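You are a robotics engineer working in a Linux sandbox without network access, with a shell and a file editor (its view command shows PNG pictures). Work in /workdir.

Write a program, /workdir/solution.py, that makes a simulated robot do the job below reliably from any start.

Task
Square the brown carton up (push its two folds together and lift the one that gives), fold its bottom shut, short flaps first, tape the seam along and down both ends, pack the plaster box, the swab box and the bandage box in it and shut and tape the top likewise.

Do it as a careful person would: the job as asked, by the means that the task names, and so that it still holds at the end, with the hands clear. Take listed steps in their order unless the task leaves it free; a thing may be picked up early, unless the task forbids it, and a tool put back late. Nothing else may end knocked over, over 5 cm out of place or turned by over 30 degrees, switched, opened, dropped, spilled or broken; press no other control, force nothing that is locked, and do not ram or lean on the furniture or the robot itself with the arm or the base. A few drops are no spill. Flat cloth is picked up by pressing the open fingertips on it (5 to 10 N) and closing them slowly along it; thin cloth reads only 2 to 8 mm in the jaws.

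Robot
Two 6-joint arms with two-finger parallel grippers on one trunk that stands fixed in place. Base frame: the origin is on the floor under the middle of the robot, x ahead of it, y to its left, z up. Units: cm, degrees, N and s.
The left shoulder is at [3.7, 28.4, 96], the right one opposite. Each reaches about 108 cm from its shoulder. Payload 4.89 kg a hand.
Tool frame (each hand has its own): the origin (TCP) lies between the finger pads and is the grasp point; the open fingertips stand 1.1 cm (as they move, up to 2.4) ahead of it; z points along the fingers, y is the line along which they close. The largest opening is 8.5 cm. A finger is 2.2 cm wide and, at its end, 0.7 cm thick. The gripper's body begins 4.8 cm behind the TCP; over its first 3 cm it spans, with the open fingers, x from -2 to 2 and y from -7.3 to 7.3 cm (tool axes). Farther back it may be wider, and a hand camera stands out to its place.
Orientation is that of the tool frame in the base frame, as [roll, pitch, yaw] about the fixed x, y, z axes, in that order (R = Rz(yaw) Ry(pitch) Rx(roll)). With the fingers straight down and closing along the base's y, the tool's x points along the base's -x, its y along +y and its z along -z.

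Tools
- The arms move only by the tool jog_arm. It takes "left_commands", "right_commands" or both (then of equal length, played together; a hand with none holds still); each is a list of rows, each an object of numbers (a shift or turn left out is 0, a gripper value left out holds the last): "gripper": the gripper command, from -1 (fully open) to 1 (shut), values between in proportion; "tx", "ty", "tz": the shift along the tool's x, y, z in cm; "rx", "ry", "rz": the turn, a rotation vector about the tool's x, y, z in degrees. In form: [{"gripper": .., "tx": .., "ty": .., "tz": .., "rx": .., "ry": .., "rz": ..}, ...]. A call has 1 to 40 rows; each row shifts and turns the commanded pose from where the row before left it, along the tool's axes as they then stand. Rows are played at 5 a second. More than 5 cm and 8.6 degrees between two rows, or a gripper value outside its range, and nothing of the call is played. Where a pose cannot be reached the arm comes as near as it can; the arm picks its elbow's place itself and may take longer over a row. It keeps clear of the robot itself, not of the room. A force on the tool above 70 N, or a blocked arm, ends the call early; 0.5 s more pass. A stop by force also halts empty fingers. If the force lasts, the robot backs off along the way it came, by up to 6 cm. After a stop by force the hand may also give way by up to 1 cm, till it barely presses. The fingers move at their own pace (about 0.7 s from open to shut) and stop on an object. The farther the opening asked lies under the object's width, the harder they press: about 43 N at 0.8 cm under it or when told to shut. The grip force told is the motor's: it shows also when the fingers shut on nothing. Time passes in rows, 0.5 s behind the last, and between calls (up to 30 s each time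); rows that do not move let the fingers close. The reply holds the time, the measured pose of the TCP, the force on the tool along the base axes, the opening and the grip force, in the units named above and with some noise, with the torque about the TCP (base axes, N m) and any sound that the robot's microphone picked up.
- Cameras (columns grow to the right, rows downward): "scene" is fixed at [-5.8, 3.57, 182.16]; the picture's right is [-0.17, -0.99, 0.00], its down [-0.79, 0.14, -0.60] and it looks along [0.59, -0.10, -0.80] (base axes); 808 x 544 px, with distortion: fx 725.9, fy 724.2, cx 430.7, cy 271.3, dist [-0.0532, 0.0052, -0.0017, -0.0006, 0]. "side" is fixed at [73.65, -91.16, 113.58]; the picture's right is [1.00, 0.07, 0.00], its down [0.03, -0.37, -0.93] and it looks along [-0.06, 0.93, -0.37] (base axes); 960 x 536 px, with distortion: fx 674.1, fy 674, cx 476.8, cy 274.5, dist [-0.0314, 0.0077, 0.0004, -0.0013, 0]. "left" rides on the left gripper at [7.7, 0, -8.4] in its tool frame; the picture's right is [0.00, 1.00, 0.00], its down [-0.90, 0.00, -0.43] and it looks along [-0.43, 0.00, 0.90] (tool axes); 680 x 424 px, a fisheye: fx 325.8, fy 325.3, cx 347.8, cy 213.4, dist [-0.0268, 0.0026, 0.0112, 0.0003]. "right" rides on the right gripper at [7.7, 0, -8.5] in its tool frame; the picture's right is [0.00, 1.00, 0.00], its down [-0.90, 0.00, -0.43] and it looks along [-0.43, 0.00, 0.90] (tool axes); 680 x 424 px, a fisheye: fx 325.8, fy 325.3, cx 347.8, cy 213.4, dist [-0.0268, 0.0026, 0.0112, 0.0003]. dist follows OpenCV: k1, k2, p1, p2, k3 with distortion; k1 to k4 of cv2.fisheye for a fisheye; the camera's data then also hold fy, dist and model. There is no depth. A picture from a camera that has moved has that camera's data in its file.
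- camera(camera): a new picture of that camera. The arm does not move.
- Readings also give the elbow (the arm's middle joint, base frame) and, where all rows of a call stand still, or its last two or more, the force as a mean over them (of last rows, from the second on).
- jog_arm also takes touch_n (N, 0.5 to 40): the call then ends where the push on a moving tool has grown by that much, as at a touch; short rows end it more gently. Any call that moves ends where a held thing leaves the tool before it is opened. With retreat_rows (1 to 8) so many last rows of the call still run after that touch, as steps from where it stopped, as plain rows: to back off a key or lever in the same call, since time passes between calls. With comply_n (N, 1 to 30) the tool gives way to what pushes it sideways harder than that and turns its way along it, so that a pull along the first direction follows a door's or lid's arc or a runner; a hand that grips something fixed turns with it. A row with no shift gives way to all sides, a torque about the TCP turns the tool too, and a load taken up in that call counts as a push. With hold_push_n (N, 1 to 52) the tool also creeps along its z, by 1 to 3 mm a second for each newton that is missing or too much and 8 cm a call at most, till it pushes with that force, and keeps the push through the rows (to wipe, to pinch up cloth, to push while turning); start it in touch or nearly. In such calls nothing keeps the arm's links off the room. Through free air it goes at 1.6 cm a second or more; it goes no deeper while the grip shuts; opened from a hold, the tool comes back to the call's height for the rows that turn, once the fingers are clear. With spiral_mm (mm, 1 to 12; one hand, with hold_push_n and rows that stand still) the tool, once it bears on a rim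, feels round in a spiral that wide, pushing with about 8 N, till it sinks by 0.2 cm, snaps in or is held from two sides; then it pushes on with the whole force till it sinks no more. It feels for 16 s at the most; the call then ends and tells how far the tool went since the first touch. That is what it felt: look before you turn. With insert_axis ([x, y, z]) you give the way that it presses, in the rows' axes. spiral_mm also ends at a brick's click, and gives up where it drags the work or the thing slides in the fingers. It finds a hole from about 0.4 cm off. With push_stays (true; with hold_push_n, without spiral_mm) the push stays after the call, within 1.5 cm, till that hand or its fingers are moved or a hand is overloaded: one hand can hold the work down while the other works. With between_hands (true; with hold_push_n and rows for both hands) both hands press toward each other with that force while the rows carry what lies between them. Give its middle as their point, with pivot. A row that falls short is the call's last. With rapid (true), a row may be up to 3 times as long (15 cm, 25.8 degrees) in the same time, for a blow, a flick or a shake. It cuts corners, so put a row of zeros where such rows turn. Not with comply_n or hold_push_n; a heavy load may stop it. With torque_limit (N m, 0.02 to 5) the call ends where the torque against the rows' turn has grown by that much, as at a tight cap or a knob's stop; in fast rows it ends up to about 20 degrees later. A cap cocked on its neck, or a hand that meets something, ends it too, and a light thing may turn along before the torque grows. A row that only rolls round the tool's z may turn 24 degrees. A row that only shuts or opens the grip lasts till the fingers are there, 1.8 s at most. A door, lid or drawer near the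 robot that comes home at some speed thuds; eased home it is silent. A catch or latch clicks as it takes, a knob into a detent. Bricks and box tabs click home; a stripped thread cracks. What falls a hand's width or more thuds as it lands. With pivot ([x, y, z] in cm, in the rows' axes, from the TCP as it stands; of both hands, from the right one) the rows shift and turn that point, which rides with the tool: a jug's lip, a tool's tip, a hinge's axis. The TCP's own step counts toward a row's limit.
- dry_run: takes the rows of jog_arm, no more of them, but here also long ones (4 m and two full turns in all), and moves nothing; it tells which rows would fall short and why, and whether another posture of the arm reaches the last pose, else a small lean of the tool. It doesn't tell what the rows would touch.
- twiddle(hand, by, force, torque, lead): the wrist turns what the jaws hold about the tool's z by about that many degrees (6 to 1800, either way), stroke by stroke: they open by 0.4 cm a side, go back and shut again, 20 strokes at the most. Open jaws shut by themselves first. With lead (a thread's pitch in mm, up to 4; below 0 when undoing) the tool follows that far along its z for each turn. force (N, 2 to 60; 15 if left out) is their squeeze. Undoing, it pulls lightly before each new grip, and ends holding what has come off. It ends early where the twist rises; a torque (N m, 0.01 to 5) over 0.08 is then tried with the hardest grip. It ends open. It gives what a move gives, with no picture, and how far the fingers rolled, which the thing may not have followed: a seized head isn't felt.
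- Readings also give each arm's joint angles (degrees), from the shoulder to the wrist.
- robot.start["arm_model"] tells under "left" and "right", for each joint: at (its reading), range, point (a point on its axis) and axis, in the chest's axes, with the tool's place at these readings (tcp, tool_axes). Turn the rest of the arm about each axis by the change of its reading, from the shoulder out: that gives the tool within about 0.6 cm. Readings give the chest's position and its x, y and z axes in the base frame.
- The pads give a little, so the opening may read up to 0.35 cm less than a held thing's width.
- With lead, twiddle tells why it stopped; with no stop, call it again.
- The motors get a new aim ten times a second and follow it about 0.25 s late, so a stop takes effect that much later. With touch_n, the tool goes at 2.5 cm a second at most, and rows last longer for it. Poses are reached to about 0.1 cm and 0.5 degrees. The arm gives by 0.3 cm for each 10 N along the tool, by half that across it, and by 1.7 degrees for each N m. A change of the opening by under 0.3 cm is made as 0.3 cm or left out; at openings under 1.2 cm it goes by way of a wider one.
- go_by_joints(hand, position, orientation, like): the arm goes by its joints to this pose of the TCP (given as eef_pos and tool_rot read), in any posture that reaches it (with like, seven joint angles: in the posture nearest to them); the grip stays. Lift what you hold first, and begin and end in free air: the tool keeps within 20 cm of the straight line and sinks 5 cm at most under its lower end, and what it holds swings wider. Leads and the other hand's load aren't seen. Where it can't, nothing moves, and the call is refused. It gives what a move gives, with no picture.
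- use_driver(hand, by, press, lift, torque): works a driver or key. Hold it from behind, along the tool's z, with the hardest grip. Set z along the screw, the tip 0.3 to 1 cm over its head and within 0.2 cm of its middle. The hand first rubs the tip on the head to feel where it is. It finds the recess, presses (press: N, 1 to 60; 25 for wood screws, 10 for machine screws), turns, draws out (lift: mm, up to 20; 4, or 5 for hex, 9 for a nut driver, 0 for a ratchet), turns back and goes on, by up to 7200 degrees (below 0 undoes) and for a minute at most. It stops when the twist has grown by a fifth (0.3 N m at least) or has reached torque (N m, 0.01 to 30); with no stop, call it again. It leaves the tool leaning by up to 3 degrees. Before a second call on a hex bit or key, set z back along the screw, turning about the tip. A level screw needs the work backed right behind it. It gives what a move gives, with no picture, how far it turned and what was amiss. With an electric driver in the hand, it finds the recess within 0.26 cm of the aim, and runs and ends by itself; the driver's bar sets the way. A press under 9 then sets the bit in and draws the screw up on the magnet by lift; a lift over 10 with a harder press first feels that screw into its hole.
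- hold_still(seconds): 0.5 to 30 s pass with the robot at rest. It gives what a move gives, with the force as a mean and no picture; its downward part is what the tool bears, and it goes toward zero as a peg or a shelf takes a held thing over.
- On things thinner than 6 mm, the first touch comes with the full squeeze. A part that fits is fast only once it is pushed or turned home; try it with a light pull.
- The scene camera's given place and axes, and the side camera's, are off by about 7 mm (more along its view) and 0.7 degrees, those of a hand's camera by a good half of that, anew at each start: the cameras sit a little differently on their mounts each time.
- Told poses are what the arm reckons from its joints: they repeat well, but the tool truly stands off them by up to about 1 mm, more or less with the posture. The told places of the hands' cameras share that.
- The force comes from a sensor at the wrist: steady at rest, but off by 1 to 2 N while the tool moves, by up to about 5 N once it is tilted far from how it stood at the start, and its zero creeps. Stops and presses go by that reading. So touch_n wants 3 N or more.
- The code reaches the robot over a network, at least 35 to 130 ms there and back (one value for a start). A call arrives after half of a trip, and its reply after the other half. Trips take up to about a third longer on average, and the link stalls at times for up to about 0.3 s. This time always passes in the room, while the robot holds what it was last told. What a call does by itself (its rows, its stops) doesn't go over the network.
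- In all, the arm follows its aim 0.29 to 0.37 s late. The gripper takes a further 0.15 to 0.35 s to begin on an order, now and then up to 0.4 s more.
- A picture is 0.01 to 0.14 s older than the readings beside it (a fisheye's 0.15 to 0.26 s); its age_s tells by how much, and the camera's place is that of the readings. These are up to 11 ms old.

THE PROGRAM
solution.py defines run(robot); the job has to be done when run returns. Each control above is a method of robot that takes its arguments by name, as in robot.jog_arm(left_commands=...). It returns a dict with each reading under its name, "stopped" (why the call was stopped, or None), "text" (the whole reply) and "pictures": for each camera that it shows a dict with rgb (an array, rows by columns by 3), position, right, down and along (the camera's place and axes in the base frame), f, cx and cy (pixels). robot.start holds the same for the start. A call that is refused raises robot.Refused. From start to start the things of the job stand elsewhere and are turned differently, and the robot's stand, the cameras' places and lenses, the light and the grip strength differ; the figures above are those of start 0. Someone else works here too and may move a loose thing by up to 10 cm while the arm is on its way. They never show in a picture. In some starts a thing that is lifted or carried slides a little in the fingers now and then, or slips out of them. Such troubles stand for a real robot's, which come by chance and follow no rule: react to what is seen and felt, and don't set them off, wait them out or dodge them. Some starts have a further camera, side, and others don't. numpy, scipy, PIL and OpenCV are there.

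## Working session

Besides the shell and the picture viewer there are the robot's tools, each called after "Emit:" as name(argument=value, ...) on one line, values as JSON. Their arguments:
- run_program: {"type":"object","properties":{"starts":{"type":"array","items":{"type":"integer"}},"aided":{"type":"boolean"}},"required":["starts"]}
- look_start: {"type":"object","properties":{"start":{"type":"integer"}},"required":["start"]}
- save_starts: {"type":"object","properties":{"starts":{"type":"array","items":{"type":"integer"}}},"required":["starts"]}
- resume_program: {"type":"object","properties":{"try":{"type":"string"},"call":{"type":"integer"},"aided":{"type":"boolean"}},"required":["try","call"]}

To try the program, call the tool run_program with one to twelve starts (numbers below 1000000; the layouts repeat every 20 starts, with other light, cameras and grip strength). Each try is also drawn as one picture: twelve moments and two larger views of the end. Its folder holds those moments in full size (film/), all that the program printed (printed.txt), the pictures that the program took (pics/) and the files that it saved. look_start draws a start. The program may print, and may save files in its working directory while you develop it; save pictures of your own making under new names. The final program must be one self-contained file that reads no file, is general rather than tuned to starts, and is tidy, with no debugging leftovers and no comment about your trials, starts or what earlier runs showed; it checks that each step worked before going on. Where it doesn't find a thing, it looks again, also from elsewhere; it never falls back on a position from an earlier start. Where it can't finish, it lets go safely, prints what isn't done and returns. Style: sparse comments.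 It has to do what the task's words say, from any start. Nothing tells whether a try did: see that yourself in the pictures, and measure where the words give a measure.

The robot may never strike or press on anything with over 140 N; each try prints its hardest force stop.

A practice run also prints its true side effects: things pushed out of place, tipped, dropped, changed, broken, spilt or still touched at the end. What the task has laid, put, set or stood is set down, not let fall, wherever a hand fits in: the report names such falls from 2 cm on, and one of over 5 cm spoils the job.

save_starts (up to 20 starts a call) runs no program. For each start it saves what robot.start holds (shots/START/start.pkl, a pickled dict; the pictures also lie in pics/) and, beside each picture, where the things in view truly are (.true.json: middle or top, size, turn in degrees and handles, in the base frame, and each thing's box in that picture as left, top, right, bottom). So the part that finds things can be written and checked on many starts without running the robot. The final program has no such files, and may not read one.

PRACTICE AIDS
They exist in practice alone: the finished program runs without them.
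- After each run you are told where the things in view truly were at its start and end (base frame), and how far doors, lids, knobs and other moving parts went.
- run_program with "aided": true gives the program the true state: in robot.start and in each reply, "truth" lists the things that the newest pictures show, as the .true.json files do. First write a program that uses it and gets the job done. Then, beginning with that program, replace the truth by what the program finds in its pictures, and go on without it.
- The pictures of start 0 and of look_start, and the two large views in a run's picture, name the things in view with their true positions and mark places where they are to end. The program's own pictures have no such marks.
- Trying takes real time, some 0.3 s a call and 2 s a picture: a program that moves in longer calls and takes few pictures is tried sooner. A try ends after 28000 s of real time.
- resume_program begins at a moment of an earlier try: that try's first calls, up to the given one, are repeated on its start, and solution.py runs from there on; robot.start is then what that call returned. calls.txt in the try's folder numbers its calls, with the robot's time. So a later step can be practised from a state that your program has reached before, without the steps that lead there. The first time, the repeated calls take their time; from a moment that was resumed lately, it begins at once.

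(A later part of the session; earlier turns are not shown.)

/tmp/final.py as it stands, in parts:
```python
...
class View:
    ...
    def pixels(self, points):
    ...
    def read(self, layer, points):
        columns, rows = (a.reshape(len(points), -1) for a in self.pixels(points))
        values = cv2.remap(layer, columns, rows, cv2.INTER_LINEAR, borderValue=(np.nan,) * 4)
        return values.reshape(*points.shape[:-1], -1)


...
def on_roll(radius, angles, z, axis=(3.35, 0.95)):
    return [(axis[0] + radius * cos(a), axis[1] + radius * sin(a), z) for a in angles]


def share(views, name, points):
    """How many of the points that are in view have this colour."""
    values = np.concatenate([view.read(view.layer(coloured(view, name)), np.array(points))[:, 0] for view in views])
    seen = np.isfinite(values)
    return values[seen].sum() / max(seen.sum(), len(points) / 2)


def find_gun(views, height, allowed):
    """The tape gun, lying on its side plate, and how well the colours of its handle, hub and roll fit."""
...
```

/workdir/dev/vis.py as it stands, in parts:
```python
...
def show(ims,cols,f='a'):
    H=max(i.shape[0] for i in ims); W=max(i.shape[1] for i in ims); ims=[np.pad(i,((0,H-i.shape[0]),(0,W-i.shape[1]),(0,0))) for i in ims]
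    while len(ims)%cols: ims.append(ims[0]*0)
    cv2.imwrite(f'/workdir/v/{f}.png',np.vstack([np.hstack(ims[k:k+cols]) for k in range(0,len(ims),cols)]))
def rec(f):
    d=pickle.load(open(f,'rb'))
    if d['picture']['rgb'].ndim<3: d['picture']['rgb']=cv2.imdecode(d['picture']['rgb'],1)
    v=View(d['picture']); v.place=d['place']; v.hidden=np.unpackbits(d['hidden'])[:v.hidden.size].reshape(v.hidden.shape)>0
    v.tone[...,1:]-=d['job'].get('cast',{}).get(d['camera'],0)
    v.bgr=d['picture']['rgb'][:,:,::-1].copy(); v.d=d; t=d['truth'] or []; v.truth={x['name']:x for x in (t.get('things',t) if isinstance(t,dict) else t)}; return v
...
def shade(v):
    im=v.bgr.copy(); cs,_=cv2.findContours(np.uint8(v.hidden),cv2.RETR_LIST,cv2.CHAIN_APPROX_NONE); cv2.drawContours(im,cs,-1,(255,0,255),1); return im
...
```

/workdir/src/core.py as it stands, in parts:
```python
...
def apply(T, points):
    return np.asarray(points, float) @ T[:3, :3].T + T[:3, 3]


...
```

```bash
cd /workdir; cat src/eyes.py
```

```text
# ---------------------------------------------------------------- pictures

class View:
    """A picture with its camera; `tone` holds the log of its brightness, red over green and green over blue."""

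    def __init__(self, picture, offset=(0, 0, 0)):
        self.axes = np.array([picture[k] for k in ('right', 'down', 'along')], np.float32)
        self.place = np.float32(picture['position'] + np.dot(offset, self.axes))
        self.focal = np.float32([picture['f'], picture.get('fy', picture['f'])])
        self.centre = np.float32([picture['cx'], picture['cy']])
        self.dist = np.float32([*picture.get('dist', ()), 0, 0, 0, 0, 0])
        self.fisheye = picture.get('model') == 'fisheye'
        rgb = cv2.GaussianBlur(np.float32(picture['rgb']), (0, 0), 0.7)
        r, g, b = np.log(rgb + 6).transpose(2, 0, 1)
        self.tone = np.dstack([(r + g + b) / 3, r - g, g - b])
        self.hidden = rgb.max(2) < 4

    def pixels(self, points):
        x, y, z = np.moveaxis((np.float32(points) - self.place) @ self.axes.T, -1, 0)
        k, r = self.dist, np.hypot(x, y) + 1e-6
        if self.fisheye:
            t = np.arctan2(r, z)
            scale = t * (1 + t * t * (k[0] + t * t * (k[1] + t * t * (k[2] + t * t * k[3])))) / r
        else:
            t = np.minimum(r / np.maximum(z, 1e-3), 1.5)
            scale = t * (1 + t * t * (k[0] + t * t * k[1])) / r
        return x * scale * self.focal[0] + self.centre[0], y * scale * self.focal[1] + self.centre[1]

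    def rays(self, columns, rows):
        points = np.float64(np.dstack([np.ravel(columns), np.ravel(rows)]))
        K = np.array([[self.focal[0], 0, self.centre[0]], [0, self.focal[1], self.centre[1]], [0, 0, 1]])
        undo = cv2.fisheye.undistortPoints if self.fisheye else cv2.undistortPoints
        d = np.column_stack([undo(points, K, np.float64(self.dist[:4])).reshape(-1, 2), np.ones(points.shape[1])]) @ self.axes
        return d / norm(d, axis=1, keepdims=True)

    def hide(self, centres, radii):
        """Leaves out what lies behind these balls."""
        height, width = self.hidden.shape
        columns, rows = np.meshgrid(np.arange(2, width, 4), np.arange(2, height, 4))
        away = centres - self.place
        near = norm(away, axis=1) > radii + 0.5
        hit = self.rays(columns, rows) @ away[near].T > np.sqrt((away[near] ** 2).sum(1) - radii[near] ** 2)
        self.hidden |= cv2.resize(np.uint8(hit.any(1)).reshape(rows.shape), (width, height)) > 0

    def layer(self, image, blur=0):
        image = np.float32(image).reshape(*self.hidden.shape, -1)
        if blur > 0.5:
            image = cv2.GaussianBlur(image, (0, 0), blur).reshape(image.shape)
        return np.where(self.hidden[..., None], np.float32('nan'), image)

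    def read(self, layer, points):
        columns, rows = (a.reshape(len(points), -1) for a in self.pixels(points))
        values = cv2.remap(layer, columns, rows, cv2.INTER_LINEAR, borderValue=(np.nan,) * 4)
        return values.reshape(*points.shape[:-1], -1)


def edges(lines, piece):
    """Cuts lines (start, end, the normals of their two faces) into pieces of the same form."""
    pieces = []
    for a, b, *faces in np.array(lines, float):
        n = max(1, round(norm(b - a) / piece))
        pieces += [(a + (b - a) * i / n, a + (b - a) * (i + 1) / n, *faces) for i in range(n)]
    return np.float32(pieces)


def cuboid(size, piece, T=np.eye(4)):
    """The edges of a block that stands on the origin of T."""
    axes, half = T[:3, :3].T, np.asarray(size) / 2
    lines = []
    for k, s, t in itertools.product(range(3), (-1, 1), (-1, 1)):
        i, j = (k + 1) % 3, (k + 2) % 3
        middle = T[:3, 3] + half[2] * axes[2] + s * half[i] * axes[i] + t * half[j] * axes[j]
        lines.append((middle - half[k] * axes[k], middle + half[k] * axes[k], s * axes[i], t * axes[j]))
    return edges(lines, piece)


def outline(corners, piece):
    """The edges of a level shape whose corners run anticlockwise."""
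    return edges([(corners[k - 1], corners[k], Z, Z) for k in range(len(corners))], piece)


def strip(u0, u1, v0, v1, z0, z1, piece):
    return outline([(u0, v0, z0), (u1, v0, z1), (u1, v1, z1), (u0, v1, z0)], piece)


def contrast(view, layer, model, poses, reach, signed):
    """For each pose of a model, how well its edges show, summed, and how many of them could show."""
    R, at = np.float32(poses[:, :3, :3].transpose(0, 2, 1)), np.float32(poses[:, None, :3, 3])
    along = (model[:, 1] - model[:, 0]) @ R
    middle = (model[:, 1] + model[:, 0]) / 2 @ R + at
    ray = middle - view.place
    distance = norm(ray, axis=-1, keepdims=True)
    facing = np.minimum((model[:, 2] @ R * ray).sum(-1), (model[:, 3] @ R * ray).sum(-1)) < -0.05 * distance[..., 0]
    across = np.cross(along, ray)
    across *= np.maximum(reach, 1.2 * distance / view.focal[0]) / (norm(across, axis=-1, keepdims=True) + 1e-6)
    points = middle[:, :, None] + along[:, :, None] * np.float32([[-0.33], [0], [0.33]])
    step = view.read(layer, points + across[:, :, None]) - view.read(layer, points - across[:, :, None])
    step = np.maximum(step.mean((2, 3)), 0) if signed else norm(step.mean(2), axis=-1)
    seen = facing & np.isfinite(step)
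    return np.where(seen, step / (step + 0.15), 0).sum(1), seen.sum(1)


def search(score, guess, span, step, fine, motion=None, keep=6):
    """The pose near a guess with the best score, from grids that grow finer; score(poses, step) rates them."""
    def poses(places):
        if motion:
            return motion(places)
        D = np.tile(np.eye(4), (len(places), 1, 1))
        D[:, :2, 3] = places[:, :2]
        D[:, :3, :3] = Rotation.from_euler('z', places[:, 2], degrees=True).as_matrix()
        return guess @ D

    def rate(places):
        return np.concatenate([score(poses(places[i:i + 4000]), step[0]) for i in range(0, len(places), 4000)])

    step = np.array(step, float)
    places = np.array(list(itertools.product(*[np.arange(-round(a / b), round(a / b) + 1) * b for a, b in zip(span, step)])))
    around = np.array(list(itertools.product((-2, -1, 0, 1, 2), repeat=len(step))))
    while True:
        scores, best = rate(places), []
        while len(best) < keep and scores.max() > -np.inf:
            best.append((scores.max(), places[scores.argmax()]))
            scores[np.abs((places - best[-1][1]) / step).max(1) < 2.5] = -np.inf
        if step[0] <= fine:
            return poses(best[0][1][None])[0], best[0][0]
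        step, keep = step / 2, max(1, keep // 2)
        places = np.concatenate([place + around * step for _, place in best[:keep * 2]])


def fit(views, model, guess, span, step, image=lambda view: view.tone * (1, 2, 2), fine=0.07, signed=False, **how):
    """Finds a model of edges in the views; gives its pose and how well it shows, from 0 to 1.

    With `signed` the model is an outline, and the image has to be higher inside it.
    """
    images, layers = [image(view) for view in views], {}

    def score(poses, reach):
        if reach not in layers:
            layers[reach] = [v.layer(i, 0.25 * reach * v.focal[0] / norm(guess[:3, 3] - v.place)) for v, i in zip(views, images)]
        shown, seen = np.sum([contrast(v, l, model, poses, 0.6 * reach, signed) for v, l in zip(views, layers[reach])], 0)
        return shown / np.maximum(seen, 0.3 * len(model) * len(views))

    return search(score, guess, span, step, fine, **how)


def camera_offset(picture, T, gap):
    """How far a hand's camera sits from where it is told to be, from where the finger pads show."""
    view = View(picture)
    lines = []
    for s in (-1, 1):
        corners = [(-1.1, 0, -3), (-1.1, 0, 0), (1.1, 0, 0), (1.1, 0.7, 0), (1.1, 0.7, -1), (1.1, 0, 0), (1.1, 0, -3.4)]
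        corners = [(x + 0.1, s * (gap / 2 + y), tip(gap) - 0.1 + z) for x, y, z in corners]
        lines += [(corners[i], corners[i + 1], X, X) for i in (0, 1, 2, 3, 5)]
    found, score = fit([view], edges(lines, 0.55), T, (1.2,) * 3, (0.15,) * 3, lambda v: v.tone[..., 0] / 2, 0.015,
                       motion=lambda places: np.array([shift(p) for p in places]) @ T)
    return view.axes @ (T - found)[:3, 3], score


COLOURS = {'plaster box': lambda a, b: (a < -0.1) & (b < -0.3),
           'swab box': lambda a, b: (a < -0.22) & (b > -0.12),
           'bandage box': lambda a, b: (a > 0.2) & (a < 0.62) & (b < -0.2),
           'red': lambda a, b: (a > 0.55) & (b > -0.28) & (b < 0.3),
           'orange': lambda a, b: (a > 0.2) & (b > 0.36)}
TABLE, TABLE_TINT, LEAFLET = 72, (0.12, 0.055), spin(X, -29)
ROLLER = shift(14.2, -5.05, 2.9)
LONG, SHORT, DEEP, FLAP, BOARD = 22.0, 15.0, 9.6, 7.5, 0.35

# The carton's bulk, how far the middle of that lies from the middle of its walls, and how high the latter is.
STANCES = {'flat': ((37, 24.6, 1.3), (7.5, 0), 0.6),
           'tube': ((22.7, 24.6, 15.7), (0, 0), 7.85),
           'standing': ((22.7, 15.7, 24.6), (0, 0), 12.3),
           'capped': ((22.7, 15.7, 17.45), (0, 0), 12.3),
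           'lying': ((22.7, 17.45, 15.7), (0, -3.575), 7.85),
           'open': ((22.7, 15.7, 17.45), (0, 0), 5.15),
           'splayed': ((22.7, 22, 17.45), (0, 0), 5.15),
           'shut': ((22.7, 15.7, 10.3), (0, 0), 5.15)}
BOXES = {'plaster box': (9.5, 5.5, 3.2), 'swab box': (8.5, 5.5, 3.8), 'bandage box': (8.0, 5.2, 3.6)}


def coloured(view, name):
    return COLOURS[name](view.tone[..., 1], view.tone[..., 2]) & ~view.hidden & (view.tone[..., 0] > 3.2)


def patches(view, name, height):
    """The patches of a colour as they would lie at this height: area, middle and the hull's mask."""
    mask = cv2.morphologyEx(np.uint8(coloured(view, name)), cv2.MORPH_OPEN, np.ones((2, 2), np.uint8))
    count, labels = cv2.connectedComponents(cv2.dilate(mask, np.ones((9, 9), np.uint8)))
    found = []
    for k in range(1, count):
        rows, columns = np.nonzero((labels == k) & (mask > 0))
        hull = cv2.convexHull(np.column_stack([columns, rows]))[:, 0]
        rays = view.rays(*hull.T)
        if len(rows) > 40 and rays[:, 2].max() < -0.2:
            points = view.place + rays * (height - view.place[2]) / rays[:, 2:]
            found.append((cv2.contourArea(np.float32(points[:, :2])), (points.max(0) + points.min(0)) / 2,
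                          cv2.fillConvexPoly(np.zeros_like(mask), hull, 1)))
    return found


def find_box(views, name, height, allowed):
    """A small box that stands at this height: the pose of its foot, its size as it lies, and how well it shows."""
    seen = [(view, middle, mask) for view in views for area, middle, mask in patches(view, name, height + 2)
            if 12 < area < 160 and allowed(middle)]
    best, tried = (None, None, 0), []
    for _, middle, _ in seen:
        if any(norm(middle - other) < 3 for other in tried):
            continue
        tried.append(middle)
        masks = {view: mask for view, other, mask in seen if norm(middle - other) < 5}
        for order, cost in (((0, 1, 2), 0), ((0, 2, 1), 0.02), ((1, 2, 0), 0.04)):
            size = np.array(BOXES[name])[list(order)]
            T, _ = fit(list(masks), cuboid(size, 1.5), flat(*middle[:2], height, 0), (2.4, 2.4, 90), (0.6, 0.6, 10),
                       lambda view: 0.2 * cv2.GaussianBlur(np.float32(masks[view]), (0, 0), 1), 0.3)
            T, score = fit(list(masks), cuboid(size, 1.5), T, (0.75, 0.75, 6), (0.15, 0.15, 2), fine=0.08, keep=2)
            if score - cost > best[2]:
                best = T, size, score - cost
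    return best


def find_leaflet(views, height):
    """The middle of the foot of the leaflet, which stands along the back of the table."""
    inner = apply(LEAFLET, [(u, 0, w) for u in np.linspace(-19.5, 19.5, 9) for w in np.linspace(1.5, 28.5, 5)])
    outer = np.vstack([apply(LEAFLET, [(u, 0, w) for u in (-24, 24) for w in np.linspace(2, 28, 5)]),
                       [(u, -3, 0) for u in np.linspace(-20, 20, 8)]])
    layers = []
    for view in views:
        light, a, b = np.moveaxis(view.tone - np.median(view.tone[~view.hidden], axis=0), -1, 0)
        layers.append(view.layer(np.clip(-b / 0.1 - 0.3, 0, 1) * (np.abs(a + 0.07) < 0.15) * (light > -0.4), 3))

    def score(poses, _):
        points = np.vstack([inner, outer]) @ poses[:, :3, :3].transpose(0, 2, 1) + poses[:, None, :3, 3]
        white = sum(np.nan_to_num(view.read(layer, points)[..., 0]) for view, layer in zip(views, layers))
        return white[:, :len(inner)].mean(1) - white[:, len(inner):].mean(1)

    L, _ = search(score, flat(70, 0, height, 0) @ spin(Z, -90), (66, 48, 100), (6, 6, 10), 1.5, keep=12)
    return settle_leaflet(views, L, 3)


def settle_leaflet(views, L, span):
    corners = apply(LEAFLET, [(-21, 0, 0), (21, 0, 0), (21, 0, 30.2), (-21, 0, 30.2)])
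    sheet = edges([(corners[k - 1], corners[k], -LEAFLET[:3, 1], -LEAFLET[:3, 1]) for k in range(4)], 3)
    return fit(views, sheet, L, (span, span, 2 * span, span), (1, 1, 2, 1), fine=0.13, keep=2,
               motion=lambda places: np.array([L @ flat(x, y, z, yaw) for x, y, yaw, z in places]))


def find_flat(views, guess, span, turn):
    """The middle of the lower long wall of the flat carton, from its outline, its slots and its creases."""
    def dark(view):
        return -view.tone[..., 0]

    slots = [strip(3.7, 4.3, v - 3.6, v + 3.6, 1.3, 1.3, 1.5) for v in (-8.6, 8.6)]
    creases = [strip(*u, v - 0.3, v + 0.3, *z, 4) for v in (-4.85, 4.85) for u, z in (((-10, 3), (0.7, 1.2)), ((5, 25), (1.3, 1.3)))]
    shape = np.vstack([strip(-10.9, 25.9, -12.4, 12.4, 0.5, 0.9, 3), *slots])
    F, _ = fit(views, shape, guess, (span, span, turn), (1, 1, 3), lambda v: v.tone @ np.float32([-1, 0, 3]), 0.5, True, keep=24)
    F, _ = fit(views, np.vstack([shape, *creases]), F, (0.8, 0.8, 2), (0.2, 0.2, 0.7), dark, 0.05, True, keep=2)
    return F, max(fit([view], np.vstack(slots), F, (0.4, 0.4, 0), (0.2, 0.2, 1), dark, 0.2, True)[1] for view in views)


def find_edge(views, L):
    """How far the table's front edge, with its yellow band, lies before the leaflet."""
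    E, _ = fit(views, strip(-40, 40, -0.5, 0.5, -0.5, -0.5, 4), L @ shift(0, -30, 0), (0, 8, 2), (0.4, 0.4, 1),
               lambda view: 2 * view.tone[..., 2], 0.2, True)
    return -(inv(L) @ E)[1, 3]


def on_roll(radius, angles, z, axis=(3.35, 0.95)):
    return [(axis[0] + radius * cos(a), axis[1] + radius * sin(a), z) for a in angles]


def share(views, name, points):
    """How many of the points that are in view have this colour."""
    values = np.concatenate([view.read(view.layer(coloured(view, name)), np.array(points))[:, 0] for view in views])
    seen = np.isfinite(values)
    return values[seen].sum() / max(seen.sum(), len(points) / 2)


def find_gun(views, height, allowed):
    """The tape gun, lying on its side plate, and how well the colours of its handle, hub and roll fit."""
    def model(piece):
        return np.vstack([cuboid((12.6, 2.2, 2.9), piece, shift(-8.8, -1.71, 1.4)),
                          outline(on_roll(3.7, range(0, 360, 20), 5.7), piece)])

    parts = (('red', [(a, -1.71, 4.3) for a in range(-14, -3)]), ('red', on_roll(2.8, range(0, 360, 30), 5.6)),
             ('orange', on_roll(4.6, range(0, 360, 30), 5.5)))
    seen = [(view, middle) for view in views for area, middle, _ in patches(view, 'red', height + 4)
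            if area > 12 and allowed(middle)]
    best, tried = (None, 0), []
    for _, middle in seen:
        if any(norm(middle - other) < 6 for other in tried):
            continue
        tried.append(middle)
        near = list({view: 0 for view, other in seen if norm(middle - other) < 16})
        G, _ = fit(near, model(2), flat(*middle[:2], height, 0), (12, 12, 180), (1.5, 1.5, 8),
                   lambda view: 0.2 * np.float32(coloured(view, 'red')), 0.4)
        G, _ = fit(near, model(1.3), G, (0.6, 0.6, 3), (0.2, 0.2, 1), lambda v: v.tone[..., 1] - v.tone[..., 2] / 2, keep=2)
        best = max(best, (G, min(share(near, colour, apply(G, points)) for colour, points in parts)), key=lambda f: f[1])
    return best


def find_held_gun(view, G):
    """The gun as it has dipped in the fingers, from the tape's edges on its roll and on its roller."""
    rims = [on_roll(5.3, range(220, 330, 15), 0.6), on_roll(5.3, range(325, 215, -15), 5.4),
            on_roll(1.25, range(210, 340, 20), 0.6, ROLLER[:2, 3]), on_roll(1.25, range(330, 200, -20), 5.4, ROLLER[:2, 3])]
    model = edges([(a, b, -Y, -Y) for rim in rims for a, b in zip(rim, rim[1:])], 2)
    return fit([view], model, G, (4.5,), (0.25,), lambda v: v.tone[..., 1] + v.tone[..., 2], 0.04, True,
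               motion=lambda dips: np.array([G @ shift(-5, 0, 2.9) @ spin(Y, 3 * d) @ shift(5, 0, -2.9) for d, in dips]))


def find_seam(views, C):
    """The pose C of the shut carton's mouth, lined up with the seam or with the tape on it."""
    found = [fit(views, strip(-10.5, 10.5, -w, w, BOARD, BOARD, 2), C, (1, 6), (0.2, 1), lambda v: v.tone @ np.float32([-2, 1, 1]),
                 0.05, True, motion=lambda places: np.array([C @ flat(0, v, 0, yaw) for v, yaw in places])) for w in (0.15, 2.4)]
    return max(found, key=lambda f: f[1])[0]


def tape_shows(views, C):
    """How much the tape differs from the card beside it, piece by piece from the left end to the right."""
    pieces = [(-11.35, z, -X) for z in (-3.9, -2.8, -1.6)] + [(u, BOARD, Z) for u in np.linspace(-9.8, 9.8, 9)]
    pieces += [(11.35, z, X) for z in (-1.6, -2.8, -3.9)]
    shows = np.full(len(pieces), np.nan)
    for view in views:
        layer = view.layer(view.tone, 1)
        for k, (u, z, normal) in enumerate(pieces):
            points = apply(C, [[(u, v, z) for v in side] for side in ((-1.4, -0.5, 0.5, 1.4), (-4.4, -3.5, 3.5, 4.4))])
            if unit(view.place - points[0, 0]) @ C[:3, :3] @ normal > 0.2:
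                weights = (0, 0.5, 0.5) if normal[2] else (1, 2, 0)
                shows[k] = np.fmax(shows[k], np.subtract(*view.read(layer, points).mean(1)) @ weights)
    return shows


def tube(angle):
    """The edges of the carton that lies on a long wall, with this angle between its walls."""
    along, out = np.array([cos(angle), 0, sin(angle)]), np.array([-sin(angle), 0, cos(angle)])
    corners = [BOARD * Z + s * LONG / 2 * X + t * SHORT * along for s, t in ((-1, 0), (1, 0), (1, 1), (-1, 1))]
    normals, end, lines = [-Z, -out, Z, out], (DEEP / 2 + FLAP) * Y, []
    for k in range(4):
        a, b = (corners[i % 4] + BOARD * normals[k] for i in (k, k + 1))
        corner = corners[k] + BOARD * unit(normals[k] + normals[k - 1])
        lines += [(a + s * end, b + s * end, normals[k], s * Y) for s in (-1, 1)]
        lines.append((corner - end, corner + end, normals[k], normals[k - 1]))
    return edges(lines, 3)


def find_tube(views, guess, wide):
    grid = ((15, 15, 28), (1.5, 1.5, 4)) if wide else ((10, 4, 9), (1, 1, 3))
    found = [(*fit(views, tube(a), guess, *grid, fine=0.5, keep=4 + 8 * wide), a) for a in range(12, 112, 5)]
    found = [(*fit(views, tube(a + b), T, (0.5, 0.5, 1.5), (0.25, 0.25, 0.75), fine=0.13, keep=1), a + b)
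             for T, _, a in sorted(found, key=lambda f: -f[1])[:3] for b in range(-2, 3)]
    T, score, angle = max(found, key=lambda f: f[1])
    return T, angle, score if score > 0.48 else 0


def find_carton(views, stance, guess, wide=False):
    """The carton near a guess: its pose, the angle between its walls and how well it shows."""
    size, middle, _ = STANCES[stance]
    if stance == 'flat':
        F, score = find_flat(views, guess, 14, 30)
        return F, 0, score if score > 0.55 else 0
    if stance == 'tube':
        return find_tube(views, guess, wide)
    model = cuboid(size, 3, shift(*middle, 0))
    if stance == 'splayed':
        walls = cuboid(STANCES['shut'][0], 3)
        flaps = [[(-11, s * 7.7, 10), (-11, s * 9.9, 17.1), (11, s * 9.9, 17.1), (11, s * 7.7, 10)] for s in (-1, 1)]
        flaps += [[(s * 11.2, -7.3, 10), (s * 11.2, -7.3, 17.1), (s * 11.2, 7.3, 17.1), (s * 11.2, 7.3, 10)] for s in (-1, 1)]
        model = np.vstack([walls[walls[:, :2, 2].min(1) < 10], edges([(*f[k:k + 2], Z, Z) for f in flaps for k in range(3)], 3)])
    T, score = fit(views, model, guess, (18, 18, 45) if wide else (11, 11, 24), (1, 1, 3), keep=12)
    return T, 90, score
```

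```bash
cd /workdir; cat src/core.py
```

```text
"""Squares a flat carton up, shuts and tapes its bottom, packs three boxes and shuts and tapes its top."""
import itertools
import re
from functools import partial

import cv2
import numpy as np
from numpy.linalg import inv, norm
from scipy.spatial.transform import Rotation

X, Y, Z = np.eye(3)
HANDS = ('left', 'right')
SIGN = {'left': -1, 'right': 1}


class Failed(Exception):
    """A step did not work."""


class NoWay(Failed):
    """The arms cannot get at something."""


# ---------------------------------------------------------------- geometry

def sin(a):
    return np.sin(np.radians(a))


def cos(a):
    return np.cos(np.radians(a))


def unit(v):
    return np.asarray(v, float) / norm(v)


def wrap(a, period=360):
    return (a + period / 2) % period - period / 2


def shift(*v):
    T = np.eye(4)
    T[:3, 3] = v[0] if len(v) == 1 else v
    return T


def spin(axis, angle=1.0):
    T = np.eye(4)
    T[:3, :3] = Rotation.from_rotvec(np.asarray(axis, float) * angle, degrees=True).as_matrix()
    return T


def turn_of(T):
    return Rotation.from_matrix(T[:3, :3]).as_rotvec(degrees=True)


def apply(T, points):
    return np.asarray(points, float) @ T[:3, :3].T + T[:3, 3]


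def flat(x, y, z, yaw):
    return shift(x, y, z) @ spin(Z, yaw)


def yaw_of(T):
    return np.degrees(np.arctan2(T[1, 0], T[0, 0]))


def tool(along, camera_side, at, point=(0, 0, 0)):
    """The hand's pose with its fingers `along` and its own `point` lying `at`."""
    z = unit(along)
    y = unit(np.cross(z, camera_side))
    T = np.eye(4)
    T[:3, :3] = np.column_stack([np.cross(y, z), y, z])
    T[:3, 3] = np.asarray(at, float) - T[:3, :3] @ point
    return T


def between(A, B, t):
    T = A @ spin(turn_of(inv(A) @ B), t)
    T[:3, 3] = A[:3, 3] + t * (B[:3, 3] - A[:3, 3])
    return T


def leaning(x, y=0):
    """The way of fingers that point down from a hand leaning by these angles toward x and y."""
    return -unit([np.tan(np.radians(x)), np.tan(np.radians(y)), 1])


def press(along, camera_side, points, at, normal):
    """The hand's pose with the foremost of its `points` lying `at` a face with this normal."""
    R = tool(along, camera_side, (0, 0, 0))
    points = apply(R, points)
    depth = points @ normal
    weights = np.exp((depth.min() - depth) / 0.3)
    point = weights @ points / weights.sum()
    return shift(at - point + normal * (point @ normal - depth.min())) @ R


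def fingertips(gap, sides=(-1, 1)):
    return [(x, s * (gap / 2 + y), tip(gap)) for x in (-1.1, 1.1) for y in (0, 0.7) for s in sides]


def knuckles(gap):
    return [(0, s * y, z, r) for s in (-1, 1)
            for y, z, r in ((1.3 + gap / 2, tip(gap) - 5, 2), (4.6 + gap / 10, -5.8 - 0.28 * gap, 1.7))]


def tip(gap):
    """How far the fingertips stand ahead of the TCP at this opening."""
    return np.sqrt(5.72 ** 2 - (gap / 2 - 0.55) ** 2) - 3.26


def block(T, size, poses=slice(None)):
    """Something to keep clear of, at all the poses of a path or at some."""
    return inv(T), np.asarray(size, float) / 2, poses


def clearance(centres, radii, blocks):
    """For each pose, the least distance of its balls from the blocks."""
    least = np.full(len(centres), 50.0)
    for T, half, poses in blocks:
        d = np.abs(apply(T, centres[poses])) - half
        d = norm(np.maximum(d, 0), axis=-1) + np.minimum(d.max(-1), 0)
        least[poses] = np.minimum(least[poses], (d - radii).min(1))
    return least


# ---------------------------------------------------------------- arms

UPPER, FORE, SIDE, WRIST, HAND = 42.5, 39.2, 13.4, 10.0, 24.2
SHOULDER = {h: np.array([6.0, -42.0 * s, 96.0]) for h, s in SIGN.items()}
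BEAM = block(shift(0, 0, 40), (32, 112, 80))
PALM = np.array([(0, 0, -14, 4), (8, 0, -10.2, 2.8), (-3.8, 0, -10.5, 2.3), (0, 0, -8, 3),
                 (0, 5.4, -8, 2), (0, -5.4, -8, 2)])
FINGERS = np.array([(0, y, z, r) for y in (-3.5, 0, 3.5) for z, r in ((0.5, 1.8), (-3.5, 2.4))])


class Posture:
    """An arm at each of some poses: joint angles, balls that enclose it, and its ease (1 good, 0 at a limit)."""

    def __init__(self, hand, poses, extra=()):
        poses = np.asarray(poses)
        s, x, z = SIGN[hand], poses[:, :3, 0], poses[:, :3, 2]
        wrist = poses[:, :3, 3] - HAND * z - SHOULDER[hand]
        radius = np.maximum(norm(wrist[:, :2], axis=1), SIDE + 0.1)
        pan = np.arctan2(wrist[:, 1], wrist[:, 0]) - s * np.arcsin(SIDE / radius)
        out = np.stack([np.cos(pan), np.sin(pan), 0 * pan], 1)
        across = np.cross(Z, out)
        bend = np.arccos(np.clip(s * (z * across).sum(1), -1, 1))
        pitch = np.arctan2(-(z * out).sum(1), -z[:, 2])
        link = np.cos(pitch)[:, None] * out - np.sin(pitch)[:, None] * Z
        end = wrist - WRIST * link - s * SIDE * across
        length = norm(end, axis=1)
        elbow = np.arccos(np.clip((length ** 2 - UPPER ** 2 - FORE ** 2) / (2 * UPPER * FORE), -1, 1))
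        lift = (np.arctan2((end * out).sum(1), end[:, 2])
                - np.arctan2(FORE * np.sin(elbow), UPPER + FORE * np.cos(elbow)))
        roll = s * np.arctan2((np.cross(-link, x) * z).sum(1), -(link * x).sum(1))
        q = np.degrees(np.stack([pan, lift, elbow, lift + elbow - pitch, bend, np.unwrap(roll)], 1))
        self.q = q
        tightest = 159 - np.maximum(q[:, 1] - 25, 0) / 8
        self.ease = np.min([(UPPER + FORE - 0.3 - length) / 3, (radius - 22) / 8, (tightest - q[:, 2]) / 4,
                            (268 - q[:, 3]) / 15, (q[:, 3] + 10) / 20, (80 - np.abs(q[:, 4] - 90)) / 15,
                            (174 - np.abs(q[:, 5])) / 10], 0)
        joint = UPPER * (np.sin(lift)[:, None] * out + np.cos(lift)[:, None] * Z)
        balls = [(s * 13.8 * across + joint * t, 6) for t in np.linspace(0.2, 1, 6)]
        balls += [(joint + (end - joint) * t, 5.8 - 1.3 * t) for t in np.linspace(0, 1, 8)]
        balls += [(end + s * SIDE * across * t, 4.6) for t in (0.5, 1)]
        balls += [(wrist + link * t, 4.6) for t in (-12.5, -5)] + [(wrist + z * t, 4.6) for t in (-2.5, 0, 5)]
        own = np.vstack([PALM, *extra])
        self.centres = np.concatenate([np.stack([c for c, _ in balls], 1) + SHOULDER[hand],
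                                       np.einsum('nij,kj->nki', poses[:, :3, :3], own[:, :3]) + poses[:, None, :3, 3]], 1)
        self.radii = np.concatenate([[r for _, r in balls], own[:, 3]])

    def room(self, blocks):
        return clearance(self.centres, self.radii, blocks)

    def apart(self, other):
        """The gap to the other arm, less the berth that the robot gives its upper arms."""
        mine, theirs = (p.radii + 3 * (np.arange(len(p.radii)) < 6) for p in (self, other))
        return (norm(self.centres[:, :, None] - other.centres[:, None], axis=-1) - mine[:, None] - theirs).min((1, 2))

    def merit(self, blocks):
        return min(1.0, self.ease.min(), self.room(blocks).min() / 3)


def choose(options, blocks, extra=None, keep=12):
    """Of each hand's options (cost, poses, note) those that go best together; gives the merit and the notes."""
    ranked = []
    for hand, some in options.items():
        rated = []
        for cost, poses, note in some:
            posture = Posture(hand, poses, (extra or {}).get(hand, ()))
            rated.append((1 if note is None else posture.merit(blocks), cost, posture, note))
        ranked.append(sorted(rated, key=lambda r: r[1] - r[0])[:keep])
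    best = None
    for picks in itertools.product(*ranked):
        merit, cost = min(p[0] for p in picks), sum(p[1] for p in picks)
        if best and merit - cost <= best[0]:
            continue
        if len(picks) == 2:
            merit = min(merit, (picks[0][2].apart(picks[1][2]).min() - 1) / 4)
        if not best or merit - cost > best[0]:
            best = merit - cost, merit, {h: p[3] for h, p in zip(options, picks)}
    return best[1:]


def swing(hand, A, B, n, before=(), after=()):
    """Poses from A to B, between those before and after, that roll the wrist the way its joint allows."""
    axis = np.cross(A[:3, 2], B[:3, 2])
    tilt = axis / max(norm(axis), 1e-9) * np.degrees(np.arctan2(norm(axis), A[:3, 2] @ B[:3, 2]))
    roll = turn_of(inv(spin(tilt) @ A) @ B)[2]
    times = np.linspace(0, 1, n + 1)

    def path(by):
        poses = np.array([spin(tilt, t) @ A @ spin(Z, by * t) for t in times])
        poses[:, :3, 3] = A[:3, 3] + times[:, None] * (B[:3, 3] - A[:3, 3])
        return [*before, *poses, *after]

    poses = path(roll)
    last = Posture(hand, poses).q[-1, 5]
    if abs(last) > 180:
        poses = path(roll - 360 * np.sign(last) * SIGN[hand])
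    return poses[1:]


class Arms:
    def __init__(self, robot):
        self.robot = robot
        self.last = dict(robot.start)
        self.aim = {h: self.pose(h) for h in HANDS}
        self.load = {h: () for h in HANDS}
        self.holding = set()
        self.heard = []

    def pose(self, hand):
        T = shift(self.last[hand + '_eef_pos'])
        T[:3, :3] = Rotation.from_euler('xyz', self.last[hand + '_tool_rot'], degrees=True).as_matrix()
        return T

    def force(self, hand):
        return np.array(self.last[hand + '_ft_force'], float)

    def gap(self, hand):
        return self.last[hand + '_finger_gap']

    def settle(self, *hands):
        for h in hands or HANDS:
            self.aim[h] = self.pose(h)

    def move(self, paths, step=3.0, turn=7.0, gap=None, rest=0, **options):
        """Takes the hands through their poses together; gives the reason if the move was cut short."""
        paths = {h: [self.aim[h], *np.reshape(p, (-1, 4, 4))] for h, p in paths.items()}
        rows = {h: [] for h in paths}
        for k in range(1, max(map(len, paths.values()))):
            legs = {h: (p[min(k - 1, len(p) - 1)], p[min(k, len(p) - 1)]) for h, p in paths.items()}
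            n = max(max(norm(B[:3, 3] - A[:3, 3]) / step, norm(turn_of(inv(A) @ B)) / turn) for A, B in legs.values())
            n = max(1, int(np.ceil(n - 1e-6)))
            for h, (A, B) in legs.items():
                rows[h] += [between(A, B, i / n) for i in range(1, n + 1)]
        for h in rows:
            rows[h] += [rows[h][-1]] * rest
        for first in range(0, max(map(len, rows.values())), 40):
            commands = {}
            for h in rows:
                commands[h + '_commands'] = []
                for T in rows[h][first:first + 40]:
                    D, self.aim[h] = inv(self.aim[h]) @ T, T
                    row = dict(zip(('tx', 'ty', 'tz', 'rx', 'ry', 'rz'), map(float, [*D[:3, 3], *turn_of(D)])))
                    if gap is not None:
                        row['gripper'] = float(np.clip(1 - (gap[h] if isinstance(gap, dict) else gap) / 4.25, -1, 1))
                    commands[h + '_commands'].append(row)
            reply = self.robot.jog_arm(**commands, **options)
            self.last.update(reply)
            self.heard += re.findall(r'\w+', ''.join(re.findall(r'heard: (.*)', reply['text'])))
            trouble = reply['stopped'] or ('out of reach' if 'out of reach' in reply['text'] else None)
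            if trouble:
                self.settle(*rows)
                if 'left the tool' in trouble and not any(h + ' hand' in trouble for h in self.holding):
                    row = first + int(re.search(r'row (\d+)', trouble).group(1)) - 1
                    return self.move({h: r[row:] or r[-1:] for h, r in rows.items()}, step, turn, gap, **options)
                return trouble
        return None

    def go(self, paths, **how):
        trouble = self.move(paths, **how)
        if trouble:
            raise Failed(trouble)

    def bear(self, hand, force):
        """Presses straight down, and keeps doing so while the other hand works."""
        down = -self.aim[hand][2, :3]
        self.go({hand: self.aim[hand]}, rest=5, hold_push_n=force, insert_axis=down.tolist(), push_stays=True)
        self.settle(hand)

    def grip(self, gap, *hands):
        self.move({h: self.aim[h] for h in hands}, gap=gap, rest=4)

    def take(self, gap, *hands):
        self.grip(gap, *hands)
        self.holding |= set(hands)

    def release(self, gap, *hands):
        self.holding -= set(hands)
        self.load.update({h: () for h in hands})
        self.grip(gap, *hands)

    def back_off(self, by, *hands, **how):
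        self.settle(*hands)
        self.go({h: self.aim[h] @ shift(0, 0, -by) for h in hands}, **how)

    def route(self, start, goals, blocks):
        """The hands' paths through free air, by way of places high enough to clear the blocks and each other."""
        ends = {h: (start[h], goals.get(h, start[h])) for h in HANDS}
        best = None
        ways = [(*way, 0, 0) for way in ((0, 0), (6, 0), (12, 0), (12, 8), (20, 8), (20, 16), (30, 12), (30, 24),
                                         (6, -6), (12, -10), (20, -8), (20, -16), (30, -14))]
        for rise, draw, bow, side in ways + list(itertools.product((6, 12, 20), (0,), (5, 10), range(0, 360, 45))):
            paths = {}
            for h, (A, B) in ends.items():
                if h not in goals:
                    paths[h] = [A] * 18
                    continue
                top = max(A[2, 3], B[2, 3], min(A[2, 3], B[2, 3]) + rise) if rise else 0
                over = []
                for T in (A, B):
                    home = unit((SHOULDER[h] - T[:3, 3]) * (1, 1, 0)) * draw
                    over.append(shift(home + Z * max(0, top - T[2, 3])) @ T)
                paths[h] = swing(h, *over, 12, [between(A, over[0], t) for t in (0, 0.3, 0.6)],
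                                 [between(over[1], B, t) for t in (0.4, 0.7, 1)])
                paths[h] = [shift(bow * sin(180 * k / 17) * spin(Z, side)[:3, 0]) @ T for k, T in enumerate(paths[h])]
            postures = {h: Posture(h, [ends[h][0], *paths[h]], (FINGERS, *self.load[h])) for h in HANDS}
            measures = [(postures['left'].apart(postures['right']) - 1) / 4]
            for h in goals:
                measures += [postures[h].ease, postures[h].room(blocks) / 3]
            worst = min(m.min() - min(1, m[0], m[-1]) for m in measures) - (rise + abs(draw) + bow) / 300
            if not best or worst > best[0]:
                best = worst, {h: paths[h] for h in goals}
            if best[0] > -0.1:
                break
        return best

    def travel(self, goals, blocks, gap=None, tries=3):
        self.settle(*goals)
        worst, paths = self.route(self.aim, goals, blocks)
        stages = [paths]
        if len(goals) == 2 and worst < -0.3:
            for order in (HANDS, HANDS[::-1]):
                a = self.route(self.aim, {order[0]: goals[order[0]]}, blocks)
                b = self.route({**self.aim, order[0]: goals[order[0]]}, {order[1]: goals[order[1]]}, blocks)
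                if min(a[0], b[0]) > worst:
                    worst, stages = min(a[0], b[0]), [a[1], b[1]]
        note('route', round(worst, 2)) if worst < -0.25 else None
        for paths in stages:
            moved = [k for k in range(18) if any(
                not np.allclose(p[k], p[k - 1] if k else self.aim[h], atol=1e-3) for h, p in paths.items())]
            trouble = self.move({h: [p[k] for k in moved or [0]] for h, p in paths.items()},
                                step=4 if worst > -0.9 else 1, turn=8.3 if worst > -0.9 else 3, gap=gap, rest=1)
            if trouble == 'out of reach' and tries:
                note('short', self.last['text'][:200])
                return self.travel(goals, blocks, gap, tries - 1)
            if trouble:
                raise Failed(trouble)
```

```bash
cd /workdir; cat /tmp/lib.py; echo ----; cat dev/vis.py; echo ----; cat src/t0.py src/t1.py; echo ---; cat src/dev.py; ls runs/052_start123 | tr '\n' ' '
```

```text
import sys,pickle,glob; sys.path.insert(0,'/workdir/dev')
from fake import *
exec(''.join(open(f'/workdir/src/{n}.py').read() for n in ('core','eyes','steps','dev')))
note=probe=report=lambda *a,**k:None
def load(run,k):
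    job=DEV['job']=Job(Fake(3)); d=pickle.load(open(f'/workdir/runs/{run}/view_{k:03d}.pkl','rb')); vars(job).update(d['job'])
    for h in HANDS:
        T=d['poses'][h]; job.arms.aim[h]=T; job.arms.last[h+'_eef_pos']=T[:3,3]; job.arms.last[h+'_tool_rot']=Rotation.from_matrix(T[:3,:3]).as_euler('xyz',degrees=True)
    return job,d
----
import sys,pickle,time; sys.path.insert(0,'/workdir/dev')
from fake import LAY
exec(''.join(open(f'/workdir/src/{n}.py').read() for n in ('core','eyes')))
np.set_printoptions(precision=2,suppress=True,linewidth=200)
def start(i): return pickle.load(open(f'/workdir/shots/{i}/start.pkl','rb'))
def tpose(s,h):
    T=shift(s[h+'_eef_pos']); T[:3,:3]=Rotation.from_euler('xyz',s[h+'_tool_rot'],degrees=True).as_matrix(); return T
def draw(im,view,model,T,col=(0,255,0),k=1):
    for a,b,n1,n2 in model:
        P=apply(T,[a,b]); r=P.mean(0)-view.place
        if min((T[:3,:3]@n1)@r,(T[:3,:3]@n2)@r)<0:
            u,v=view.pixels(P); cv2.polylines(im,[np.int32((np.c_[u,v]*k+(k-1)/2)*8)],False,col,1,cv2.LINE_AA,3)
import json,glob
def pic(path):
    d=json.load(open(path.replace('.png','.json'))); d['rgb']=cv2.imread(path)[:,:,::-1].copy(); return d
def show(ims,cols,f='a'):
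    H=max(i.shape[0] for i in ims); W=max(i.shape[1] for i in ims); ims=[np.pad(i,((0,H-i.shape[0]),(0,W-i.shape[1]),(0,0))) for i in ims]
    while len(ims)%cols: ims.append(ims[0]*0)
    cv2.imwrite(f'/workdir/v/{f}.png',np.vstack([np.hstack(ims[k:k+cols]) for k in range(0,len(ims),cols)]))
def rec(f):
    d=pickle.load(open(f,'rb'))
    if d['picture']['rgb'].ndim<3: d['picture']['rgb']=cv2.imdecode(d['picture']['rgb'],1)
    v=View(d['picture']); v.place=d['place']; v.hidden=np.unpackbits(d['hidden'])[:v.hidden.size].reshape(v.hidden.shape)>0
    v.tone[...,1:]-=d['job'].get('cast',{}).get(d['camera'],0)
    v.bgr=d['picture']['rgb'][:,:,::-1].copy(); v.d=d; t=d['truth'] or []; v.truth={x['name']:x for x in (t.get('things',t) if isinstance(t,dict) else t)}; return v
def recs(run): return [rec(f) for f in sorted(glob.glob(f'/workdir/runs/{run}/view_*.pkl'))]
def shade(v):
    im=v.bgr.copy(); cs,_=cv2.findContours(np.uint8(v.hidden),cv2.RETR_LIST,cv2.CHAIN_APPROX_NONE); cv2.drawContours(im,cs,-1,(255,0,255),1); return im
def ortho(v,F,z,img,u0=-16,u1=31,v0=-16,v1=16,k=9,grid=0):
    U,Vv=np.meshgrid(np.arange(u0,u1,1/k),np.arange(v1,v0,-1/k))
    c,r=v.pixels(apply(F,np.dstack([U,Vv,U*0+z]))); im=cv2.remap(img,c,r,cv2.INTER_CUBIC)
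    if grid:
        for u in range(int(np.ceil(u0/grid))*grid,int(u1)+1,grid):
            for w in range(int(np.ceil(v0/grid))*grid,int(v1)+1,grid): cv2.circle(im,(int((u-u0)*k),int((v1-w)*k)),2 if u==0 or w==0 else 1,(0,255,0),-1)
    return im
----


def restore(robot, path):
    import pickle
    job = DEV['job'] = Job(robot)
    vars(job).update(pickle.load(open(path, 'rb'))['job'])
    for h in job.held:
        job.arms.holding.add(h)
    return job


plain_run, plain_init, plain_give_up = run, Job.__init__, Job.give_up


def init(job, robot):
    DEV['job'] = job
    plain_init(job, robot)


def give_up(job):
    probe('failed', cams=['scene', 'left', 'right'])
    note('FAILED')
    plain_give_up(job)


Job.__init__, Job.give_up = init, give_up


def run(robot):
    plain_run(robot)
    print(DEV['job'].arms.last['time'], DEV['job'].stance)
---


import sys
np.set_printoptions(precision=2, suppress=True, linewidth=200)
DEV = {'truth': {}}


def note(*a):
    if a[0] == 'plan' and (a[2] > .6 or sys._getframe(3).f_code.co_name in ('choose_place', 'roomier')): return
    with open('log.txt', 'a') as f:
        print(*a, file=f)


def truth(rep):
    t = rep.get('truth') or []
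    return {x['name']: x for x in (t.get('things', t) if isinstance(t, dict) else t)}


def state(T):
    return ' '.join(sorted(f"{n[13:].replace(' flap', '').replace(' bottom', 'B').replace(' top', 'T').replace(' wall', 'W')}={t['now']:.0f}"
                           for n, t in T.items() if 'now' in t and abs(t['now']) > 1.5 and n[13:] not in ('back wall', 'left wall')))


def walls(T, yaw):
    names = ('brown carton left wall', 'brown carton right wall')
    if all(n in T for n in names):
        a, b = (np.array(T[n]['centre']) for n in names)
        return flat(*(a + b) / 2, yaw + wrap(np.degrees(np.arctan2(*(b - a)[1::-1])) - yaw, 180))


def probe(what, look=False, cams=()):
    job = DEV['job']; a = job.arms; W = inv(job.places['carton']); R = W[:3, :3]
    note(f"[{what}] t={a.last['time']}", a.last.get('stopped') or '', ' '.join(a.heard[DEV.get('nh', 0):]),
         *[f"| {h[0]} {apply(W, a.pose(h)[:3, 3])} F {np.round(R @ a.force(h), 1)} g {a.gap(h)}" for h in HANDS]); DEV['nh'] = len(a.heard)
    if 'truth' not in a.robot.start: return
    T = {}
    for c in list(cams) or (['right'] if look else []):
        T.update(truth(job.view(c).reply))
    if T:
        K = walls(T, yaw_of(job.places['carton']))
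        note('    STATE', state(T), *(['walls', (W @ K)[:3, 3], round(yaw_of(W @ K), 1)] if K is not None else []))
        if 'red tape gun' in T and 'right' in a.holding:
            G = a.pose('right') @ inv(GRASP) @ shift(0, 0, 2.9)
            note('    gun in hand', apply(inv(G), T['red tape gun']['centre']), T['red tape gun']['tilt'])


def report(name, T, score, stance=None, angle=None):
    S, more = DEV['truth'], ''
    name = 'red tape gun' if name == GUN else name
    if T is None:
        return note('SEE', name, 'none')
    if name == 'carton':
        K = walls(S, yaw_of(T))
        if stance in ('flat', 'tube') and 'brown carton' in S:
            K = flat(*S['brown carton']['centre'], S['brown carton']['yaw'])
        more = f'{stance} {angle:.0f} ' + state(S)
    else:
        K = flat(*S[name]['centre'], S[name]['yaw']) if name in S else None
    error = f'err {(inv(K) @ T)[:2, 3]} {wrap(yaw_of(inv(K) @ T), 180):.1f}' if K is not None else ''
    job = DEV['job']; D = inv(job.table) @ T if hasattr(job, 'table') else T
    note('SEE', f"#{DEV.get('rec')}", name, f'at {D[:2, 3].round(1)} {yaw_of(D):.0f}', error, score if isinstance(score, list) else round(score, 2), more)


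def record(camera, reply, view):
    import pickle
    view.reply = reply
    k = DEV['rec'] = DEV.get('rec', -1) + 1
    T = truth(reply)
    for n in ('red tape gun', 'brown carton', *BOXES):
        if n in T and n in DEV['truth'] and norm(np.subtract(T[n]['centre'], DEV['truth'][n]['centre'])) > 1:
            note('    moved', n, np.subtract(T[n]['centre'], DEV['truth'][n]['centre']), 'tilt', T[n].get('tilt'), 't', reply.get('time'))
    if reply.get('time', 0) > DEV.get('seen', 0) + 1.5:
        DEV['truth'] = {n: t for n, t in DEV['truth'].items() if 'now' not in t}
    DEV['seen'] = reply.get('time', 0)
    DEV['truth'].update(T)
    picture = dict(reply['pictures'][camera]); picture['rgb'] = cv2.imencode('.png', picture['rgb'])[1]
    job = DEV['job']
    pickle.dump({'camera': camera, 'picture': picture, 'place': view.place, 'hidden': np.packbits(view.hidden), 'time': reply.get('time'),
                 'truth': reply.get('truth'), 'poses': {h: job.arms.pose(h) for h in HANDS},
                 'job': {k: v for k, v in vars(job).items() if k != 'arms'}}, open(f'view_{k:03d}.pkl', 'wb'))
calls.txt film film.png log.txt pics printed.txt solution.py view_000.pkl view_001.pkl view_002.pkl view_003.pkl view_004.pkl view_005.pkl view_006.pkl view_007.pkl view_008.pkl view_009.pkl view_010.pkl view_011.pkl view_012.pkl view_013.pkl view_014.pkl view_015.pkl view_016.pkl view_017.pkl view_018.pkl view_019.pkl view_020.pkl view_021.pkl view_022.pkl view_023.pkl view_024.pkl view_025.pkl view_026.pkl 
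```

```bash
cd /workdir; cat > /tmp/a.py <<'E'
exec(open('/workdir/dev/vis.py').read())
ims=[]
for k in (16,20,21,23):
    v=rec(f'runs/052_start123/view_{k:03d}.pkl')
    G,s=find_gun([v],72,lambda p:True)
    im=shade(v)
    if G is not None:
        parts = (('red', [(a, -1.71, 4.3) for a in range(-14, -3)]), ('red', on_roll(2.8, range(0, 360, 30), 5.6)),('orange', on_roll(4.6, range(0, 360, 30), 5.5)))
        print(k,s,[round(float(share([v],c,apply(G,p))),2) for c,p in parts])
        for c,p in parts:
            for u,w in zip(*v.pixels(apply(G,p))): cv2.circle(im,(int(u),int(w)),1,(0,255,0),-1)
    ims.append(im)
show(ims,2)
E
python3 /tmp/a.py
```

```text
16 0.40615234375 [0.41, 1.0, 1.0]
21 0.4908203125 [0.49, 1.0, 1.0]
23 0.4453125 [0.45, 1.0, 1.0]
```

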